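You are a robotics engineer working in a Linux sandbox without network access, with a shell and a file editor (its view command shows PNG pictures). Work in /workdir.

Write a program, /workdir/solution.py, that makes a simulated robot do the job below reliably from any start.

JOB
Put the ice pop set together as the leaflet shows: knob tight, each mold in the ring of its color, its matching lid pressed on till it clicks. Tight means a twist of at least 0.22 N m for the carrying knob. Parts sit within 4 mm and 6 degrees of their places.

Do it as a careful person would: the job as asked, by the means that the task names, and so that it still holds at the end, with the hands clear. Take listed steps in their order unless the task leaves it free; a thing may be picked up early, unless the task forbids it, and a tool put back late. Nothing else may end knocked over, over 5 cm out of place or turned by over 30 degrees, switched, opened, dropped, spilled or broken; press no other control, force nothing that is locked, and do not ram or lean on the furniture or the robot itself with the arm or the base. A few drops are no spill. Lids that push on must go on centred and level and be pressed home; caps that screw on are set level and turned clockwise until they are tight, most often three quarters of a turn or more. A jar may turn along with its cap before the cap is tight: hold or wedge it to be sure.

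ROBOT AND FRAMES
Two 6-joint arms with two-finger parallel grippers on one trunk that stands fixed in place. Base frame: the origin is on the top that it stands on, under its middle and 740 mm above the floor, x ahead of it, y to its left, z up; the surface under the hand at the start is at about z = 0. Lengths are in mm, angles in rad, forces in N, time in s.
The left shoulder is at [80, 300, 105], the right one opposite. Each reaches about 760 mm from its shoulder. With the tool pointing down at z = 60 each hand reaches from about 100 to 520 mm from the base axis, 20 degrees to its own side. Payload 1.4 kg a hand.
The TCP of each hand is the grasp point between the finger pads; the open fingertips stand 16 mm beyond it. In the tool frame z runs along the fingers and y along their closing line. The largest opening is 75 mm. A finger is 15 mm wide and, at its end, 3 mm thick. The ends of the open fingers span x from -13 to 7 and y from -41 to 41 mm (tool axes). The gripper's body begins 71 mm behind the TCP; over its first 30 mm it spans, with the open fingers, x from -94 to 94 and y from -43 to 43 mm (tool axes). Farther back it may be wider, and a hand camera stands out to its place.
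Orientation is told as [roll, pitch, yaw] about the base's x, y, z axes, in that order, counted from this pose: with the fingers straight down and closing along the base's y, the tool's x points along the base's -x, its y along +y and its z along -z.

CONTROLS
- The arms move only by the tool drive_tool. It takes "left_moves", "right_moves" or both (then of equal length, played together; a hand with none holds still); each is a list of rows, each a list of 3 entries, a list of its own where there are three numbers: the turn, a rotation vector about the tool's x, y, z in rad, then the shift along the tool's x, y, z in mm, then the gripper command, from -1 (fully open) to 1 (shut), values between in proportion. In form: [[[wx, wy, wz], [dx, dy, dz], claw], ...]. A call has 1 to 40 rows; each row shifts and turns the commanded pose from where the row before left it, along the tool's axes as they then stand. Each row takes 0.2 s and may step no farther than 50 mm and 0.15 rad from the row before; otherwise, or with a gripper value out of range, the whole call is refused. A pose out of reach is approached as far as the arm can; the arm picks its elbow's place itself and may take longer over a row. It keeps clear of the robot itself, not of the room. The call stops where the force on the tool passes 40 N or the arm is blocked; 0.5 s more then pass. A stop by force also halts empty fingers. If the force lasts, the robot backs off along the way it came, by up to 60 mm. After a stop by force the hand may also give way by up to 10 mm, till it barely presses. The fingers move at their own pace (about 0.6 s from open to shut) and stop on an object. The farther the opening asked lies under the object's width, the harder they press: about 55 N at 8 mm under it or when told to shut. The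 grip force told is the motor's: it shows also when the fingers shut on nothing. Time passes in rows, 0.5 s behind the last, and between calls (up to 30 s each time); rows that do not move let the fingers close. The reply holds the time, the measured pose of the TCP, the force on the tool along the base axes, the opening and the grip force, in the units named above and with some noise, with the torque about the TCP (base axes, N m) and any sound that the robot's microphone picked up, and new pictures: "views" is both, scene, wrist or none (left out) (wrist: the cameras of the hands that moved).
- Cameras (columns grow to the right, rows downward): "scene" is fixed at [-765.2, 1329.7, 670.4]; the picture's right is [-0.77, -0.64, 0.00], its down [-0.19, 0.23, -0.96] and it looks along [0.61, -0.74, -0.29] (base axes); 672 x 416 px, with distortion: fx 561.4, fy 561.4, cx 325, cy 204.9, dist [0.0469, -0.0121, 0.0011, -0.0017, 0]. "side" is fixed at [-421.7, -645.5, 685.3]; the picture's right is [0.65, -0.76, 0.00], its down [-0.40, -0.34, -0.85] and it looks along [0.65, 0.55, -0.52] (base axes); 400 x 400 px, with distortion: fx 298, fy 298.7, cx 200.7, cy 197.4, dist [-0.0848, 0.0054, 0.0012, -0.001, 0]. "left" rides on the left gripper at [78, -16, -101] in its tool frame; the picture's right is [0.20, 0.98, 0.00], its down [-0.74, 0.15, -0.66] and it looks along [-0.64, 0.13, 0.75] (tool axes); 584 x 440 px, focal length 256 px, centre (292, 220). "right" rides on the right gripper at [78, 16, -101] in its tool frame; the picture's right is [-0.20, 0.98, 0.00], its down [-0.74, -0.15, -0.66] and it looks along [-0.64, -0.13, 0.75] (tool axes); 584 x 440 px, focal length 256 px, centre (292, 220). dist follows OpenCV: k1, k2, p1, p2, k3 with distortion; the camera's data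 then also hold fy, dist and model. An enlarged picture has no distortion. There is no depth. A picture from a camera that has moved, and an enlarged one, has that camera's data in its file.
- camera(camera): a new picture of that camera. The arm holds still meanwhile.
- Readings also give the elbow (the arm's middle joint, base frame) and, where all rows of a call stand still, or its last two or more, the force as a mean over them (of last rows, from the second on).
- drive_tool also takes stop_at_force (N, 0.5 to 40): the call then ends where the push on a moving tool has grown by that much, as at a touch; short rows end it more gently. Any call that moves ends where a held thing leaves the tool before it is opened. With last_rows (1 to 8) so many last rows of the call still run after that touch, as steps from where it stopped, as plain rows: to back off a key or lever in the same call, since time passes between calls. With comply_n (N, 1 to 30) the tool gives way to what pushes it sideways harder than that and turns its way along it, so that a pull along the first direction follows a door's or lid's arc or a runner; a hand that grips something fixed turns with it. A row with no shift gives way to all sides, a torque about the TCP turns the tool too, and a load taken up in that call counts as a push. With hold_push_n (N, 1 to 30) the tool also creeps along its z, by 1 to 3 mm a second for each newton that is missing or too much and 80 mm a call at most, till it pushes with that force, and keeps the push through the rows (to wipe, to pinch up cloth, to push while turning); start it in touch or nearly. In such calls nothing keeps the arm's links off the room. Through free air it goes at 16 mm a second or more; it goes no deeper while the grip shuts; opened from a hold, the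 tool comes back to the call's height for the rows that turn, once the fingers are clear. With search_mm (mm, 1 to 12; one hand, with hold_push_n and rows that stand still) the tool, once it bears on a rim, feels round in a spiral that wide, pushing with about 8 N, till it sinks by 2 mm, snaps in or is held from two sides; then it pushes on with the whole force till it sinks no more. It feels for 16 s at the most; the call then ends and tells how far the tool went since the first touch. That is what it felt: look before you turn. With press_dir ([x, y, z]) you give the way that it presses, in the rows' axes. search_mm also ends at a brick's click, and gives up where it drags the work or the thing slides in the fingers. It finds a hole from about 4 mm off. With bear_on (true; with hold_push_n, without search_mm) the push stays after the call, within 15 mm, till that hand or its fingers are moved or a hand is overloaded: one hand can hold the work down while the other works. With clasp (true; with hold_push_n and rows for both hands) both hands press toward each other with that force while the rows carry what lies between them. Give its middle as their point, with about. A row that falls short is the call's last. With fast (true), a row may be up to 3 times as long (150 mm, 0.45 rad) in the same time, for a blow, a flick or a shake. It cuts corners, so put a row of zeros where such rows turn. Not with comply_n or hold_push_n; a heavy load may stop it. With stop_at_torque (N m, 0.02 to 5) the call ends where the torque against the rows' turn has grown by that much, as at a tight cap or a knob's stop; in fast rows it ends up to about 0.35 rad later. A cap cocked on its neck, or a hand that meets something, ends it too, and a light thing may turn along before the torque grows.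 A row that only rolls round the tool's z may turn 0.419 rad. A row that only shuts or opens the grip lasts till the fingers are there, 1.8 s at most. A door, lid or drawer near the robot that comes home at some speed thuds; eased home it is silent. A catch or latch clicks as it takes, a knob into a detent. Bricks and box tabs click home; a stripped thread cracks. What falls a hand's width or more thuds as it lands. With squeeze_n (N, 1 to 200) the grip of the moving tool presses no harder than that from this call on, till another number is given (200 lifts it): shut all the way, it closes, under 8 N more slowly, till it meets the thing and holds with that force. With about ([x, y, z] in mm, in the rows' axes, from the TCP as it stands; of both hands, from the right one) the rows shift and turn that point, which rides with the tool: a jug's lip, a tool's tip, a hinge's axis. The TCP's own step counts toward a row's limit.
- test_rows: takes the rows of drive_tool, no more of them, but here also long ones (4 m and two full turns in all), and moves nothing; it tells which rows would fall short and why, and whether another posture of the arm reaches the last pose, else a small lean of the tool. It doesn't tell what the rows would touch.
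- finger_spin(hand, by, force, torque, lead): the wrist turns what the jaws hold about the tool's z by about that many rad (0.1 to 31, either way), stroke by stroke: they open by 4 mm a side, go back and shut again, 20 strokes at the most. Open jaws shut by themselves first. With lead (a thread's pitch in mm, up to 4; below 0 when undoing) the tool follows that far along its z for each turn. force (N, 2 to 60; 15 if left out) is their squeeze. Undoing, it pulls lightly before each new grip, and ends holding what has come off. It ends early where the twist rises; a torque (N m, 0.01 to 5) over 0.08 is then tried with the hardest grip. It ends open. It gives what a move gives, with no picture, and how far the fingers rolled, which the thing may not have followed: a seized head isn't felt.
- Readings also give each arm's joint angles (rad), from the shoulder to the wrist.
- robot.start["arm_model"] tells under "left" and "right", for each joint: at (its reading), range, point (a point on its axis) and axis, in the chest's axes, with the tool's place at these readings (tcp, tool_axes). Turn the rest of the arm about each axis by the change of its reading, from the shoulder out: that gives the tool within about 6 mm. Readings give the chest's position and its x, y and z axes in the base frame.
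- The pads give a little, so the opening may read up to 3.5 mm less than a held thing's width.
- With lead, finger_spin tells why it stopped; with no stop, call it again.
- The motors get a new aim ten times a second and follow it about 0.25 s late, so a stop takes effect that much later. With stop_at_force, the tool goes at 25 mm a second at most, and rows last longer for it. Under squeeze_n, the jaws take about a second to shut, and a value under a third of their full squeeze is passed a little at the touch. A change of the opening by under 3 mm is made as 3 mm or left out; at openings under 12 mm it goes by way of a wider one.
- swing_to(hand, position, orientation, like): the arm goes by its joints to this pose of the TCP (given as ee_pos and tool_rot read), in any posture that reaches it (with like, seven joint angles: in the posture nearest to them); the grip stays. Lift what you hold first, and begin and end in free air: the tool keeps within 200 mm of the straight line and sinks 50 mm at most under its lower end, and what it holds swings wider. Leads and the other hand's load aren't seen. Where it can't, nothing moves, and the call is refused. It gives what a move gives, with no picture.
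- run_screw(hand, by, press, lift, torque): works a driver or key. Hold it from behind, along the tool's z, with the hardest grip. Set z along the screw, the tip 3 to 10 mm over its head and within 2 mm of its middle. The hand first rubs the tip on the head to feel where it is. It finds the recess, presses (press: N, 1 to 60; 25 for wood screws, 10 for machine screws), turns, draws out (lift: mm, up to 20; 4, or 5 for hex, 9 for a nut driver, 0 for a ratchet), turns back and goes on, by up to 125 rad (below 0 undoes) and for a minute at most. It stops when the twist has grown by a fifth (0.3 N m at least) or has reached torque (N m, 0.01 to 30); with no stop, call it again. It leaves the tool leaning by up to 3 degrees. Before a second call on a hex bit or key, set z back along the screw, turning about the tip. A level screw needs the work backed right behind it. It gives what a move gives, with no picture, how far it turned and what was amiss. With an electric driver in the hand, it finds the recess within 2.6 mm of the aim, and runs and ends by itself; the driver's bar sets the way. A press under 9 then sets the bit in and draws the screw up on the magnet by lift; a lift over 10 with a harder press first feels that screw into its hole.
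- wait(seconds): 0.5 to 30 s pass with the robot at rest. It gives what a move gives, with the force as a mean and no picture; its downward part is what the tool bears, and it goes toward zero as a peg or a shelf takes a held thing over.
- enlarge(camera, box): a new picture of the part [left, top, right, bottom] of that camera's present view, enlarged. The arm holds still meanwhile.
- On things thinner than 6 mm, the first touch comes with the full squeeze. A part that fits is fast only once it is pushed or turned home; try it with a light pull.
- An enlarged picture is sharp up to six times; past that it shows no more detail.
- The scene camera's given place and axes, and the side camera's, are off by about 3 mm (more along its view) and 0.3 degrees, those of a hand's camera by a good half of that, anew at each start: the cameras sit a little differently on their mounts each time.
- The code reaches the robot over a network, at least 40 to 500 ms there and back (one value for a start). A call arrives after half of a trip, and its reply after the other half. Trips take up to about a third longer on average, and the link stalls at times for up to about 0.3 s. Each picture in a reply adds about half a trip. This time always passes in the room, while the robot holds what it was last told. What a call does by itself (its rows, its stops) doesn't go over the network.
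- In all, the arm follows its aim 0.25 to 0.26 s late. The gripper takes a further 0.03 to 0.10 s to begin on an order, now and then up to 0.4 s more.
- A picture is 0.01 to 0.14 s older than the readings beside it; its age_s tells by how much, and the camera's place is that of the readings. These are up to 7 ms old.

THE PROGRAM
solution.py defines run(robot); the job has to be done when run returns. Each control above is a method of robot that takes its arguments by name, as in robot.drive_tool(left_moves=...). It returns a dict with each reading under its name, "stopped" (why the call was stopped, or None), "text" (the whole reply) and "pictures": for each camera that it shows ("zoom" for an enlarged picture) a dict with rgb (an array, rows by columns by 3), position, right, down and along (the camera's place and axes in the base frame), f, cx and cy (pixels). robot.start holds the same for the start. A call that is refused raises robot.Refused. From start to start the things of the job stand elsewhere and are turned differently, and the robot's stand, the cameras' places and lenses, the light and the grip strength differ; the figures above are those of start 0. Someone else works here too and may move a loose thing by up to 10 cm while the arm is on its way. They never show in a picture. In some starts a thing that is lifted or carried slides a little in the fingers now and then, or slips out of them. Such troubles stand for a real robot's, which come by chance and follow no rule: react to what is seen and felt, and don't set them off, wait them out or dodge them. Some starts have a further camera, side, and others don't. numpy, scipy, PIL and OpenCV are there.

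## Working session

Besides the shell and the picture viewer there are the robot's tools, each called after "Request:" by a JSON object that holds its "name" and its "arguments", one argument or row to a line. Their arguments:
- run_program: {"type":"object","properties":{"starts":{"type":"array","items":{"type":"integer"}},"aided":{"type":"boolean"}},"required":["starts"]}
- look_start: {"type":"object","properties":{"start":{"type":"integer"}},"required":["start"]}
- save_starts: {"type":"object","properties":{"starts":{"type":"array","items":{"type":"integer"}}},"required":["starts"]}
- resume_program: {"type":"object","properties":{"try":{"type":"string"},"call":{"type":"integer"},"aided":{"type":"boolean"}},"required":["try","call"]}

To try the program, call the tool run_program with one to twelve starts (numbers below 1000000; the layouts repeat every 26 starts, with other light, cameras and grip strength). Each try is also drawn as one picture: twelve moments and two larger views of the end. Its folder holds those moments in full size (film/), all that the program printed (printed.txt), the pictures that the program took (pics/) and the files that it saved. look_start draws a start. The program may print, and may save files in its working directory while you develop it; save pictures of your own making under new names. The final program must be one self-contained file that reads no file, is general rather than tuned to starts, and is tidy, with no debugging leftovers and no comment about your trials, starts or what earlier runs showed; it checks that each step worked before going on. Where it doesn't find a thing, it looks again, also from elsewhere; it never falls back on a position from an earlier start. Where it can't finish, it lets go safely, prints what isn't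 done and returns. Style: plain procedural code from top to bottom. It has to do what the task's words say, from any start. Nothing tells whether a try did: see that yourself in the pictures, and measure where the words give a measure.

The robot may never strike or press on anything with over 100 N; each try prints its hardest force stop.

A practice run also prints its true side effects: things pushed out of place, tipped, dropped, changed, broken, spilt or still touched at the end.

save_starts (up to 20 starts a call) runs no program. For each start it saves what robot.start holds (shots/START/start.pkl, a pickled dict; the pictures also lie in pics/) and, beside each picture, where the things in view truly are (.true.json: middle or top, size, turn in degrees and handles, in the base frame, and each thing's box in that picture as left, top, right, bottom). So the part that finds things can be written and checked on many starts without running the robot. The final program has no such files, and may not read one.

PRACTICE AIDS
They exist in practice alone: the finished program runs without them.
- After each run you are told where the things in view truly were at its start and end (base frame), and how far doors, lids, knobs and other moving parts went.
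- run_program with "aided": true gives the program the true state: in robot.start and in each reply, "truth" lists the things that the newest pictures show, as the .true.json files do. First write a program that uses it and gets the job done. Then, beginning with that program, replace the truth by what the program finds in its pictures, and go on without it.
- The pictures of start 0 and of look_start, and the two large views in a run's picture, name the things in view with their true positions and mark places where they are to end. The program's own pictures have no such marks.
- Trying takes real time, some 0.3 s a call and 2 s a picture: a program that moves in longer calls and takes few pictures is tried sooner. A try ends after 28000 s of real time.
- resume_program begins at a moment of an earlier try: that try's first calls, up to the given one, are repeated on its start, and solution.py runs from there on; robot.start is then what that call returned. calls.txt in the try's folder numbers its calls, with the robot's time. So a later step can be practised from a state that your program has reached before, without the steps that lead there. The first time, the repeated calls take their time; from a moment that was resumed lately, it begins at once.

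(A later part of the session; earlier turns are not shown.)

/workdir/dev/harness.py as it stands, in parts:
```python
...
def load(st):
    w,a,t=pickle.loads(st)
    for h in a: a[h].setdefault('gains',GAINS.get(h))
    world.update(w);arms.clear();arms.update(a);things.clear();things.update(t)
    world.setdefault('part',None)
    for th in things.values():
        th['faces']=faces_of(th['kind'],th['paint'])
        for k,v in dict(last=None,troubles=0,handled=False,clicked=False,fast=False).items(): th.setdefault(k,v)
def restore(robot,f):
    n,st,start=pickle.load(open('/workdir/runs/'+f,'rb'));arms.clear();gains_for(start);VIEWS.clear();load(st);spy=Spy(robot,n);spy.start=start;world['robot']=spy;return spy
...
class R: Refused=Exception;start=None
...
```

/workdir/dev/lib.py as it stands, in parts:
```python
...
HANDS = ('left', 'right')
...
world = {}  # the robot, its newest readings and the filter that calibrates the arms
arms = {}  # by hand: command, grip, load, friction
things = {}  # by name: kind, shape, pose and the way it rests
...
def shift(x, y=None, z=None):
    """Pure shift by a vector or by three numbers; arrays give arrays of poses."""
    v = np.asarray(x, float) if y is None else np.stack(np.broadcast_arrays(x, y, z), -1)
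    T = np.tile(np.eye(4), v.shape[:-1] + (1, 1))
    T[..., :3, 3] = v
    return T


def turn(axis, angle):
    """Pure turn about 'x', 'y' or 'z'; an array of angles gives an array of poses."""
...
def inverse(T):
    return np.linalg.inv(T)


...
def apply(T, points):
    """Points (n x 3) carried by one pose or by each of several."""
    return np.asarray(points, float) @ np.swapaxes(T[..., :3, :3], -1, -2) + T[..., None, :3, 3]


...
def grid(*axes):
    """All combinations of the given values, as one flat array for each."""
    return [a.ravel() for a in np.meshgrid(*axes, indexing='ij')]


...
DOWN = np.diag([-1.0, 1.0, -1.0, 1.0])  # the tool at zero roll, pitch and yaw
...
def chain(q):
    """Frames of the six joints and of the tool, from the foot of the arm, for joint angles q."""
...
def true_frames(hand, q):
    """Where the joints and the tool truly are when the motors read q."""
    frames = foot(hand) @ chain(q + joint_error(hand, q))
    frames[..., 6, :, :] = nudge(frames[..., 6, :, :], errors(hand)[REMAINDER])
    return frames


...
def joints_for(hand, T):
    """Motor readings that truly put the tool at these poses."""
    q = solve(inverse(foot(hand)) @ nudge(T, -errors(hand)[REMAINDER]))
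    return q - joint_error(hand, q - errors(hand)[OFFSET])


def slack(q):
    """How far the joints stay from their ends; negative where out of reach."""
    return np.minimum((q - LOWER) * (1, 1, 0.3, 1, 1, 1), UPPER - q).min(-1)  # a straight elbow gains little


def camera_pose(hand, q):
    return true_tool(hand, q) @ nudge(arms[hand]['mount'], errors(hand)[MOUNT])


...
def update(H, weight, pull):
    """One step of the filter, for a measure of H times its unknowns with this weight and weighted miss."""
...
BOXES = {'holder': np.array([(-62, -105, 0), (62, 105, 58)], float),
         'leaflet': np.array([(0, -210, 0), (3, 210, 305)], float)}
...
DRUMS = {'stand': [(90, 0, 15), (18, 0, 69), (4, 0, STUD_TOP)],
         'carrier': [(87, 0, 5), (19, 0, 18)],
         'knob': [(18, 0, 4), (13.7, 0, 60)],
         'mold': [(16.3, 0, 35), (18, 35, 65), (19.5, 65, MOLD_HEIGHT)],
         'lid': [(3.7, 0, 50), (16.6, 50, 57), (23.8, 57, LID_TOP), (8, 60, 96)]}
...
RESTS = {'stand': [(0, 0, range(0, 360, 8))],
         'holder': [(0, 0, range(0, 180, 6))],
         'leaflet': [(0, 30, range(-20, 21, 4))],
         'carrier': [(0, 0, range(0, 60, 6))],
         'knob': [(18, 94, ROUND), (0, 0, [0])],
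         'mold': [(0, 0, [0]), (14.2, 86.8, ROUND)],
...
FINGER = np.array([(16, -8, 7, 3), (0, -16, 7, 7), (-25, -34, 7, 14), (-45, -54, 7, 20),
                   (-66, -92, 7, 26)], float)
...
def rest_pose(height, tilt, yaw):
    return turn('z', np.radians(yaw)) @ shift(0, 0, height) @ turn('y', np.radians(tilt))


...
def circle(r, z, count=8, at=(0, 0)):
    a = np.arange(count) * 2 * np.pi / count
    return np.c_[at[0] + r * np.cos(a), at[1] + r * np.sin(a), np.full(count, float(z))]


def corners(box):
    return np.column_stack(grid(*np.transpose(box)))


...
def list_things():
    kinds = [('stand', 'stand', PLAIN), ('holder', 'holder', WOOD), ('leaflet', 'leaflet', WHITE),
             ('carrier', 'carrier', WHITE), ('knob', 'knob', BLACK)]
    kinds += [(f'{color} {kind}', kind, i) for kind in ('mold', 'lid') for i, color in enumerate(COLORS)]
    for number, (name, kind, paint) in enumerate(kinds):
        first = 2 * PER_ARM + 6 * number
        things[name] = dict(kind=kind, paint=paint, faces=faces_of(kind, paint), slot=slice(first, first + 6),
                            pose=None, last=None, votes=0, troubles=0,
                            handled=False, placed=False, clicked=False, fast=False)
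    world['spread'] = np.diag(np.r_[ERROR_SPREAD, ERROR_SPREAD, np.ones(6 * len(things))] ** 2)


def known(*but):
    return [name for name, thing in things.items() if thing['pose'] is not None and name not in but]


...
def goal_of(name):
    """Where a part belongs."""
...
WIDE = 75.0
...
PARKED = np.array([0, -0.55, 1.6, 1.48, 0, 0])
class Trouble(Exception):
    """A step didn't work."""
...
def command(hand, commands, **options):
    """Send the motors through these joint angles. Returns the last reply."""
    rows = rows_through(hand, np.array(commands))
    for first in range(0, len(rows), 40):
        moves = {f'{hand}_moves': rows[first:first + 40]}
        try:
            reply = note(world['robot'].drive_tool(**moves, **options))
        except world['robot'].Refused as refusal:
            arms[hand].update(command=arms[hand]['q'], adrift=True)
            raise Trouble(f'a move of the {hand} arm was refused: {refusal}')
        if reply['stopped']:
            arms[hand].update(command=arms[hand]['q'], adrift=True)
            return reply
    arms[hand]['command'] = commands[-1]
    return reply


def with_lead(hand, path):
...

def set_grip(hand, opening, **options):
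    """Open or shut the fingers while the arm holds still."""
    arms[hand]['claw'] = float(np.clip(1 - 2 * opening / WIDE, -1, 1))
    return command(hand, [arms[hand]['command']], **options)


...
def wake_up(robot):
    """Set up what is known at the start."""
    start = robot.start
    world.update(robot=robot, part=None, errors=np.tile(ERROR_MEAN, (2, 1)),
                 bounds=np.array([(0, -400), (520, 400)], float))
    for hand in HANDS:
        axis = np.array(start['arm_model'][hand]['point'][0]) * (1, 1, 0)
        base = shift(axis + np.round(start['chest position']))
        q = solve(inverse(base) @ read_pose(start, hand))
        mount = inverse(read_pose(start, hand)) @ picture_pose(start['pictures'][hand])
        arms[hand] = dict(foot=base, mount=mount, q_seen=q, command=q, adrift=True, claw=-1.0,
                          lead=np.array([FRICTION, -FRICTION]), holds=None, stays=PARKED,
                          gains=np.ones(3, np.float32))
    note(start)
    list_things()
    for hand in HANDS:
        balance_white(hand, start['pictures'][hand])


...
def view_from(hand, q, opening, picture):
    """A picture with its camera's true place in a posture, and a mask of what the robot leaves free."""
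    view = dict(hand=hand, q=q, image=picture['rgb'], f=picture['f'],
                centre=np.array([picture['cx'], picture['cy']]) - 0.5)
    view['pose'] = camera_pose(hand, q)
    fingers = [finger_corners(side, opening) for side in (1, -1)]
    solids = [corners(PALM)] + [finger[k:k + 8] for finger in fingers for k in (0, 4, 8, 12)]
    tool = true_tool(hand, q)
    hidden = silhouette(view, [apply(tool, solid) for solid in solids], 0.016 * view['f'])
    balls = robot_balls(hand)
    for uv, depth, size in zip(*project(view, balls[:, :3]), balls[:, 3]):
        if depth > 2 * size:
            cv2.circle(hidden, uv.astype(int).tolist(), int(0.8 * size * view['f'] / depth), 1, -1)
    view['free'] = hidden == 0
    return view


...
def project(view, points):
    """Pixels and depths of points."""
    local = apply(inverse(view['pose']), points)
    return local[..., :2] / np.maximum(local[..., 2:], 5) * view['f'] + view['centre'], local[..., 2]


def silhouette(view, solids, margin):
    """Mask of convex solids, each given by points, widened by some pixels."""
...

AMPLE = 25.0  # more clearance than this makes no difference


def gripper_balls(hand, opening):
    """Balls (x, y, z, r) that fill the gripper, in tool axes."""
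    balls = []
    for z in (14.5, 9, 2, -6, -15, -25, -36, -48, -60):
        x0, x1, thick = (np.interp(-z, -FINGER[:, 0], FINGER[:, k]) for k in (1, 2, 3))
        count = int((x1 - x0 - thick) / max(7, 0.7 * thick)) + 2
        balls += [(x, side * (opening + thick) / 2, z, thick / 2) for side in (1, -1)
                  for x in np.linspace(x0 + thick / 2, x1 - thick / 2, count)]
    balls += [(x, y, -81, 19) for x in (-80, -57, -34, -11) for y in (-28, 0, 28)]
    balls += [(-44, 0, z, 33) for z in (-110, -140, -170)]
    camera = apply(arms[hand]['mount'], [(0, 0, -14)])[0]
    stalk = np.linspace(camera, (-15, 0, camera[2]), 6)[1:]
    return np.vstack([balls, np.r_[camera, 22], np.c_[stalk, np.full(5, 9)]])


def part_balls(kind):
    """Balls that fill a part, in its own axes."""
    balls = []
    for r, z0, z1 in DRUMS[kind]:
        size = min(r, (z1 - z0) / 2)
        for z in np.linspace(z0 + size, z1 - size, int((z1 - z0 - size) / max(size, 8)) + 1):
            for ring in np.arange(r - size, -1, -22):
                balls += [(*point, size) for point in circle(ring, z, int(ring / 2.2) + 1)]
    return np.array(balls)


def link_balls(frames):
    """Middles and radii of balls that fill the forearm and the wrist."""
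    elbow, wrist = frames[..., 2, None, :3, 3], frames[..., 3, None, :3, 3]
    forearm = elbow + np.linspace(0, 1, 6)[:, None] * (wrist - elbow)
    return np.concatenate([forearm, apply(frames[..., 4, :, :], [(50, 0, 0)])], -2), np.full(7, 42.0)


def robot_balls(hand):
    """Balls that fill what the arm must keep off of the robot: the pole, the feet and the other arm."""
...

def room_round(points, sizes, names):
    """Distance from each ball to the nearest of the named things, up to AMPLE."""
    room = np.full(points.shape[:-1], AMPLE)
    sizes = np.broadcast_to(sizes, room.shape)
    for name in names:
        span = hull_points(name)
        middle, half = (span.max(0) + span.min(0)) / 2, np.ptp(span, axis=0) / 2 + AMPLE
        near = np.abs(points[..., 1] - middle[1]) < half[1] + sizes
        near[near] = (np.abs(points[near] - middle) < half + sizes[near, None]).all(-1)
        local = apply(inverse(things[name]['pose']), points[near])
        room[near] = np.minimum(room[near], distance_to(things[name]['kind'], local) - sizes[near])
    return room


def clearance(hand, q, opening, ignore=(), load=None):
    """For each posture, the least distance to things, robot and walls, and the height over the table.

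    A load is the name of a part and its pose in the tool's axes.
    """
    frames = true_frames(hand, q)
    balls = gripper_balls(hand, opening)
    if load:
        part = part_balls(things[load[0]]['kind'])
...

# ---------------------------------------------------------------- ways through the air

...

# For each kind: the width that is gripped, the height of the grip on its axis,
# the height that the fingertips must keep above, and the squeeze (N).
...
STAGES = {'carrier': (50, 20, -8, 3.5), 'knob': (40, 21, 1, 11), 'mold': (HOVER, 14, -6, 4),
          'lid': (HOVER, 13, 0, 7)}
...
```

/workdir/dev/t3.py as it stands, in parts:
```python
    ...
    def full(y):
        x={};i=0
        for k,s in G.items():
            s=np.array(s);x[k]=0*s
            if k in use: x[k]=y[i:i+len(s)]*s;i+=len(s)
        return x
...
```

```bash
cd /workdir && cp -r src src_old && cp dev/lib.py dev/lib_old.py && python - <<'E'
import re
s=open('src/p5_planning.py').read()
a=s.index('def gripper_balls');b=s.index('def part_balls')
s=s[:a]+'''def gripper_balls(hand, opening):
    """Balls (x, y, z, r) that fill the gripper, in tool axes; an array of openings gives a set for each."""
    fingers = []
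    for z in (14.5, 9, 2, -6, -15, -25, -36, -48, -60):
        x0, x1, thick = (np.interp(-z, -FINGER[:, 0], FINGER[:, k]) for k in (1, 2, 3))
        count = int((x1 - x0 - thick) / max(7, 0.7 * thick)) + 2
        fingers += [(x, side * thick / 2, z, thick / 2) for side in (1, -1)
                    for x in np.linspace(x0 + thick / 2, x1 - thick / 2, count)]
    body = [(x, y, -81, 19) for x in (-80, -57, -34, -11) for y in (-28, 0, 28)]
    body += [(-44, 0, z, 33) for z in (-110, -140, -170)]
    camera = apply(arms[hand]['mount'], [(0, 0, -14)])[0]
    stalk = np.linspace(camera, (-15, 0, camera[2]), 6)
    balls = np.vstack([fingers, body, np.c_[stalk, (22, 9, 9, 9, 9, 9)]])
    spread = np.zeros(balls.shape)
    spread[:len(fingers), 1] = np.sign(balls[:len(fingers), 1]) / 2
    return balls + np.multiply.outer(opening, spread)


'''+s[b:]
a=s.index('def link_balls');b=s.index('def room_round')
s=s[:a]+'''def arm_balls(frames, balls):
    """Middles and radii of the hand's balls, and of seven more that fill forearm and wrist."""
    elbow, wrist = frames[:, 2, None, :3, 3], frames[:, 3, None, :3, 3]
    points = [apply(frames[:, 6], balls[..., :3]), elbow + np.linspace(0, 1, 6)[:, None] * (wrist - elbow),
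              apply(frames[:, 4], [(50, 0, 0)])]
    return np.concatenate(points, 1), np.r_[balls[0, :, 3], np.full(7, 42.0)]


def robot_rods(hand):
    """Rods (end, end, radius) that fill the camera pole and the other arm, which is parked."""
    other = HANDS[1 - HANDS.index(hand)]
    frames = true_frames(other, PARKED)
    joints, camera = frames[:, :3, 3], camera_pose(other, PARKED)[:3, 3]
    palm, tips = apply(frames[6], [(-44, 0, -81), (0, 0, 0)])
    return POLE + [(joints[1], joints[2], 48), (joints[2], joints[3], 45), (joints[4], palm, 50),
                   (palm, tips, 30), (palm, camera, 25)]


def distance_to_box(box, points):
    beyond = np.maximum(box[0] - points, points - box[1])
    return np.linalg.norm(np.maximum(beyond, 0), axis=-1) + np.minimum(beyond.max(-1), 0)


def distance_to_rod(start, end, radius, points):
    along, offset = np.subtract(end, start), points - start
    share = np.clip((offset * along).sum(-1) / (along ** 2).sum(-1), 0, 1)
    return np.linalg.norm(offset - share[..., None] * along, axis=-1) - radius


def distance_to_robot(hand, points):
    """Distance from points to the arms' feet, the pole and the other arm."""
    return np.min([distance_to_box(FOOT_BOX, points - arm['foot'][:3, 3]) for arm in arms.values()]
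                  + [distance_to_rod(*rod, points) for rod in robot_rods(hand)], axis=0)


def distance_to(kind, points):
    """Distance from a thing to points given in its own axes; negative inside."""
    if kind in BOXES:
        return distance_to_box(BOXES[kind], points)
    radial, z, distances = np.hypot(points[..., 0], points[..., 1]), points[..., 2], []
    for r, z0, z1 in DRUMS[kind]:
        out, over = radial - r, np.maximum(z0 - z, z - z1)
        inside = np.minimum(np.maximum(out, over), 0)
        distances.append(np.hypot(np.maximum(out, 0), np.maximum(over, 0)) + inside)
    return np.min(distances, axis=0)


'''+s[b:]
a=s.index('def clearance');b=s.index('# ---------------------------------------------------------------- ways through the air')
s=s[:a]+'''def room_to_robot(hand, q, balls):
    """For each posture, how far the arm is from the robot, which itself goes by the motors' readings."""
    frames = arms[hand]['foot'] @ chain(q)
    coarse = (balls[0, :, 3] > 8) | (np.arange(balls.shape[1]) % 4 == 0)
    points, sizes = arm_balls(frames, balls[:, coarse])
    room = distance_to_robot(hand, points)
    shoulder, elbow, wrist = (frames[:, k, None, :3, 3] for k in (1, 2, 3))
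    for rod in ((shoulder, elbow, 50), (elbow, 0.4 * elbow + 0.6 * wrist, 42)):
        room[:, :-7] = np.minimum(room[:, :-7], distance_to_rod(*rod, points[:, :-7]))
    return (room - sizes).min(1) - ROBOT_MARGIN


def clearance(hand, q, opening, ignore=(), load=None):
    """For each posture, the least distance to things, robot and walls, and the height over the table.

    A load is the name of a part and its pose in the tool's axes.
    """
    balls = gripper_balls(hand, np.broadcast_to(opening, len(q)))
    if load:
        part = part_balls(things[load[0]]['kind'])
        part[:, :3] = apply(load[1], part[:, :3])
        balls = np.concatenate([balls, np.tile(part, (len(q), 1, 1))], 1)
    points, sizes = arm_balls(true_frames(hand, q), balls)
    x, y, z = np.moveaxis(points, -1, 0)
    low, high = world['bounds']
    room = np.min([room_round(points, sizes, known(*ignore)),
                   y - low[1] - sizes, high[1] - y - sizes, high[0] - x - sizes], axis=(0, 2))
    return np.minimum(room, room_to_robot(hand, q, balls)), (z - sizes).min(1)


'''+s[b:]
s=s.replace('''AMPLE = 25.0  # more clearance than this makes no difference
''','''AMPLE = 25.0  # more clearance than this makes no difference
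ROBOT_MARGIN = 8.0
FOOT_BOX = np.array([(-38, -107, -105), (38, 107, -45)], float)  # from an arm's first joint
POLE = [((0, 0, 0), (0, 0, 45), 49), ((0, 0, 70), (-190, 0, 570), 32)]
''')
a=s.index('# For each kind: the width that is gripped')
s=s[:a]+'''# Ways to grip each kind across its axis: the width, the height on the axis, and the height that the
# fingertips must keep above. The first puts a part in its place, the others only move it on the table.
GRIPS = {'carrier': [(36, 0, 7.5)],
         'knob': [(27.4, 47, 0), (27.4, 30, 0)],
         'mold': [(39, 78, 0), (35, 48, 0), (32, 20, 0)],
         'lid': [(15.5, 79, 63.5), (47.6, 58.6, 0), (7.4, 36, 0)]}
SQUEEZE = {'carrier': 30, 'knob': 30, 'mold': 14, 'lid': 30}  # N
PAD = np.array([-3.0, 0.0, 6.5])  # the point between the pads that a part's axis passes through
PLAY, AMPLE_PLAY = 20.0, 36.0  # how much wider than a part the fingers open: round it, and over it
HOVER = 66.0
HOVERS = (30.0, 48.0, HOVER)
SIDES = turn('z', np.radians(np.arange(0, 360, 15)))
NEVER = 1e3


class Blocked(Trouble):
    """There is no room for a hand at a spot."""

    def __init__(self, text, pose):
        super().__init__(text)
        self.spot = pose[:3, 3]


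def grips_of(kind):
    """Tool poses in a part's axes that hold it, their widths, how awkward they are, and which can fit it."""
    leans, choices = np.radians(np.arange(-150, 151, 7.5)), []
    tips = 9.5 * np.cos(leans) + np.maximum(10 * np.sin(leans), -5 * np.sin(leans))
    for rank, (width, height, floor) in enumerate(GRIPS[kind]):
        choices += [(shift(0, 0, max(height, floor + tip)) @ turn('y', -lean), width,
                     0.3 * abs(lean - 0.3) + min(rank, 1), rank == 0 and abs(lean) < 1)
                    for lean, tip in zip(leans, tips)]
    if kind == 'knob':  # from end to end
        choices += [(shift(0, 0, 30) @ turn('x', side * np.pi / 2), 60, 2, False) for side in (1, -1)]
    grips, widths, awkward, fitting = map(np.array, zip(*choices))
    grips = grips @ DOWN @ shift(-PAD)
    clear = own_room('left', kind, grips, widths + 6) > 1.5
    return grips[clear], widths[clear], awkward[clear], fitting[clear]


def own_room(hand, kind, tools, openings):
    """Distance between a part and the gripper, for tool poses in the part's axes."""
    balls = gripper_balls(hand, openings)
    return (distance_to(kind, apply(tools, balls[..., :3])) - balls[..., 3]).min(-1)


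def station_costs(hand, name, places, grips, widths, hovers=HOVERS, spare=0.02, room=1.2):
    """How awkward it is to take or leave a part at places with grips, coming from straight above.

    Also gives the best of the heights to come from. Postures that have given trouble cost more.
    """
    thing, shape = things[name], np.broadcast_shapes(places.shape, grips.shape)
    places, tools = (np.broadcast_to(T, shape).reshape(-1, 4, 4) for T in (places, places @ grips))
    widths = np.broadcast_to(widths, shape[:-2]).ravel()
    index = np.flatnonzero((tools[:, 2, 2] < -0.2) & (np.abs(tools[:, 2, 1]) < 0.55))
    cost, spares, rooms = 2 * tools[:, 2, 1] ** 2, np.ones(len(tools)), np.full(len(tools), AMPLE)
    costs = np.full((len(hovers), len(tools)), NEVER)
    for lift in sorted({0, 0.2 * hovers[-1], 0.45 * hovers[-1] // 10 * 10 + 10, *hovers}):
        raised = shift(0, 0, lift) @ tools[index]
        q = joints_for(hand, raised)
        spares[index] = np.minimum(spares[index], slack(q))
        index, raised, q = (a[spares[index] > spare] for a in (index, raised, q))
        if not len(index):
            break
        openings = np.minimum(widths[index] + (AMPLE_PLAY if lift in hovers else PLAY), WIDE)
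        around, height = clearance(hand, q, openings, [name])
        rooms[index] = np.min([rooms[index], around, 3 * height], axis=0)
        if lift:
            own = own_room(hand, thing['kind'], inverse(places[index]) @ raised, openings)
            rooms[index] = np.minimum(rooms[index], own * (2 if lift in hovers else 10))
        else:
            cost[index] += 0.15 * (q[:, 4] ** 2 + 0.5 * q[:, 5] ** 2) + 0.4 * np.maximum(q[:, 1] - 0.5, 0)
        index, q = (a[rooms[index] > room] for a in (index, q))
        if lift in hovers:
            costs[hovers.index(lift), index] = (
                cost[index] + 0.025 * (hovers[-1] - lift)
                + np.interp(rooms[index], (0, 3, 8, 15, AMPLE), (4.5, 1.4, 0.6, 0.15, 0))
                + np.interp(spares[index], (0, 0.06, 0.18), (3, 0.7, 0))
                + sum(1.5 * np.exp(-((q - bad) ** 2).sum(1) / 0.15) for who, bad in thing['failed'] if who == hand))
    return costs.min(0).reshape(shape[:-2]), np.take(hovers, costs.argmin(0)).reshape(shape[:-2])


def spare_places(name, away=None):
    """Resting poses on free spots of the table where a part can be set down and taken anew."""
    kind = things[name]['kind']
    size = 90 if kind == 'carrier' else 45
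    low, high = world['bounds']
    lines = np.arange(100 + size, 520, 20), np.arange(low[1] + 130, high[1] - 130, 20)
    spots = np.column_stack(grid(*lines, [12]))
    room = np.min([distance_to(things[other]['kind'], apply(inverse(things[other]['pose']), spots))
                   for other in known(name)] + [distance_to_robot('left', spots)], axis=0)
    worth = np.where(room > size + 10, np.minimum(room - size, 70) - 0.1 * np.abs(spots[:, 1]), -np.inf)
    if away is not None:
        worth[np.linalg.norm((spots - away)[:, :2], axis=1) < 200] = -np.inf
    rests = [np.eye(4)] if kind != 'lid' else []
    for height, tilt, _ in RESTS[kind]:
        if 0 < tilt < 100:
            lying = shift(-0.5 * DRUMS[kind][-1][2], 0, 0) @ rest_pose(height, tilt, 0)
            rests += list(SIDES[::2] @ lying)
    places = []
    while worth.max() > -np.inf and len(places) < 10 * len(rests):
        spot = spots[worth.argmax()]
        places += [shift(spot[0], spot[1], 0) @ rest for rest in rests]
        worth[np.linalg.norm(spots - spot, axis=1) < 75] = -np.inf
    return np.array(places).reshape(-1, 4, 4)


def plan_route(name, away=None):
    """The best first leg of a part's way to its place, or away from a spot.

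    Gives the hand, its grip, the width gripped, and where to leave the part (None: in its place).
    """
    kind, pose = things[name]['kind'], things[name]['pose']
    leans, widths, awkward, fitting = grips_of(kind)
    grips = (SIDES[2::4] if kind == 'carrier' else SIDES) @ leans[:, None]  # the hub has six flats

    def costs_at(place, wanted, hovers=HOVERS):
        """By hand, lean and side."""
        costs = np.full((2, *grips.shape[:2]), NEVER)
        for hand, cost, some in zip(HANDS, costs, np.broadcast_to(wanted, costs.shape[:2])):
            cost[some] = station_costs(hand, name, place, grips[some], widths[some, None], hovers)[0]
        return costs

    take = costs_at(pose, True) + awkward[:, None]
    if take.min() >= NEVER:
        raise Blocked(f'no hand can take the {name}', pose)
    leave = np.full(take.shape[:2], NEVER)
    if away is None:
        leave = costs_at(goal_of(name), fitting, STAGES[kind][:1]).min(-1)
        if leave.min() >= NEVER:
            raise Blocked(f'no hand can put the {name} in its place', goal_of(name))
    total, via = take + leave[..., None], None
    places = spare_places(name, away) if total.min() > 2.2 else []
    if len(places):
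        wanted = (take.min(-1) < take.min() + 3) | (leave < leave.min() + 2) & (leave < NEVER)
        rest = np.array([costs_at(place, wanted).min(-1) + (abs(place[2, 2]) < 0.2) for place in places])
        onward = np.minimum((rest + awkward + leave).min((1, 2)), 12)
        drop = rest + onward[:, None, None] + 1.5
        detour = take + drop.min(0)[..., None]
        if detour.min() < total.min():
            total, via = detour, places[drop.argmin(0)]
    if total.min() >= NEVER:
        raise Blocked(f'no hand can move the {name} on', pose)
    k, lean, side = np.unravel_index(total.argmin(), total.shape)
    return HANDS[k], grips[lean, side], widths[lean], None if via is None else via[k, lean]
'''
open('src/p5_planning.py','w').write(s)

s=open('src/p4_vision.py').read()
old=s[s.index("    balls = robot_balls(hand)\n"):s.index("    view['free'] = hidden == 0")]
s=s.replace(old,'''    for start, end, radius in robot_rods(hand):
        for uv, depth in zip(*project(view, np.linspace(start, end, 20))):
            if depth > 2 * radius:
                cv2.circle(hidden, uv.astype(int).tolist(), int(0.7 * radius * view['f'] / depth), 1, -1)
    hidden |= silhouette(view, [corners(FOOT_BOX) + arm['foot'][:3, 3] for arm in arms.values()], 0)
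''')
open('src/p4_vision.py','w').write(s)

s=open('src/p2_shapes.py').read()
s=s.replace("pose=None, last=None, votes=0, troubles=0,","pose=None, last=None, votes=0, troubles=0, failed=[],")
open('src/p2_shapes.py','w').write(s)

s=open('src/p3_motion.py').read()
s=s.replace('''        if reply['stopped']:
            arms[hand].update(command=arms[hand]['q'], adrift=True)
            return reply
''','''        if reply['stopped']:
            arms[hand].update(command=arms[hand]['q'], adrift=True)
            return reply
        if 'out of reach' in reply['text']:
            arms[hand].update(command=arms[hand]['q'], adrift=True)
            raise Trouble(f'the {hand} arm fell short of a pose')
''')
s=s.replace('''def set_grip(hand, opening, **options):
    """Open or shut the fingers while the arm holds still."""
    arms[hand]['claw'] = float(np.clip(1 - 2 * opening / WIDE, -1, 1))
''','''def ask_opening(hand, opening):
    """Have the fingers open or shut with the next move."""
    arms[hand]['claw'] = float(np.clip(1 - 2 * opening / WIDE, -1, 1))


def set_grip(hand, opening, **options):
    """Open or shut the fingers while the arm holds still."""
    ask_opening(hand, opening)
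''')
s=s.replace("holds=None, stays=PARKED,","holds=None, width=0.0,")
s=s.replace("world.update(robot=robot, part=None, errors","world.update(robot=robot, part=None, aim=None, errors")
open('src/p3_motion.py','w').write(s)
E
python dev/build.py; cd dev; cat > t35.py <<'E'
from harness import *
B,Fq=pickle.load(open('/tmp/orc.pkl','rb'))
restore(R(),'026_start15/ck_survey.pkl');lib.ROBOT_MARGIN=0
def rooms(S):
    out=[]
    for h in HANDS:
        q=np.array([q for hh,q,op in S if hh==h]);out.append(room_to_robot(h,q,gripper_balls(h,np.full(len(q),75.))))
    return np.concatenate(out)
b=rooms(B);f=rooms(Fq)
print(np.percentile(b,[0,3,10,50,80,90,97,100]));print([(m,(b<m).mean().round(2),(f<m).mean().round(3)) for m in (0,4,8,10,12,16)])
E
python t35.py
```

```text
[-24.11 -21.46 -13.68  -0.8    4.34   8.06  11.03  15.15]
[(0, np.float64(0.54), np.float64(0.067)), (4, np.float64(0.79), np.float64(0.11)), (8, np.float64(0.9), np.float64(0.162)), (10, np.float64(0.95), np.float64(0.189)), (12, np.float64(0.98), np.float64(0.216)), (16, np.float64(1.0), np.float64(0.27))]
```

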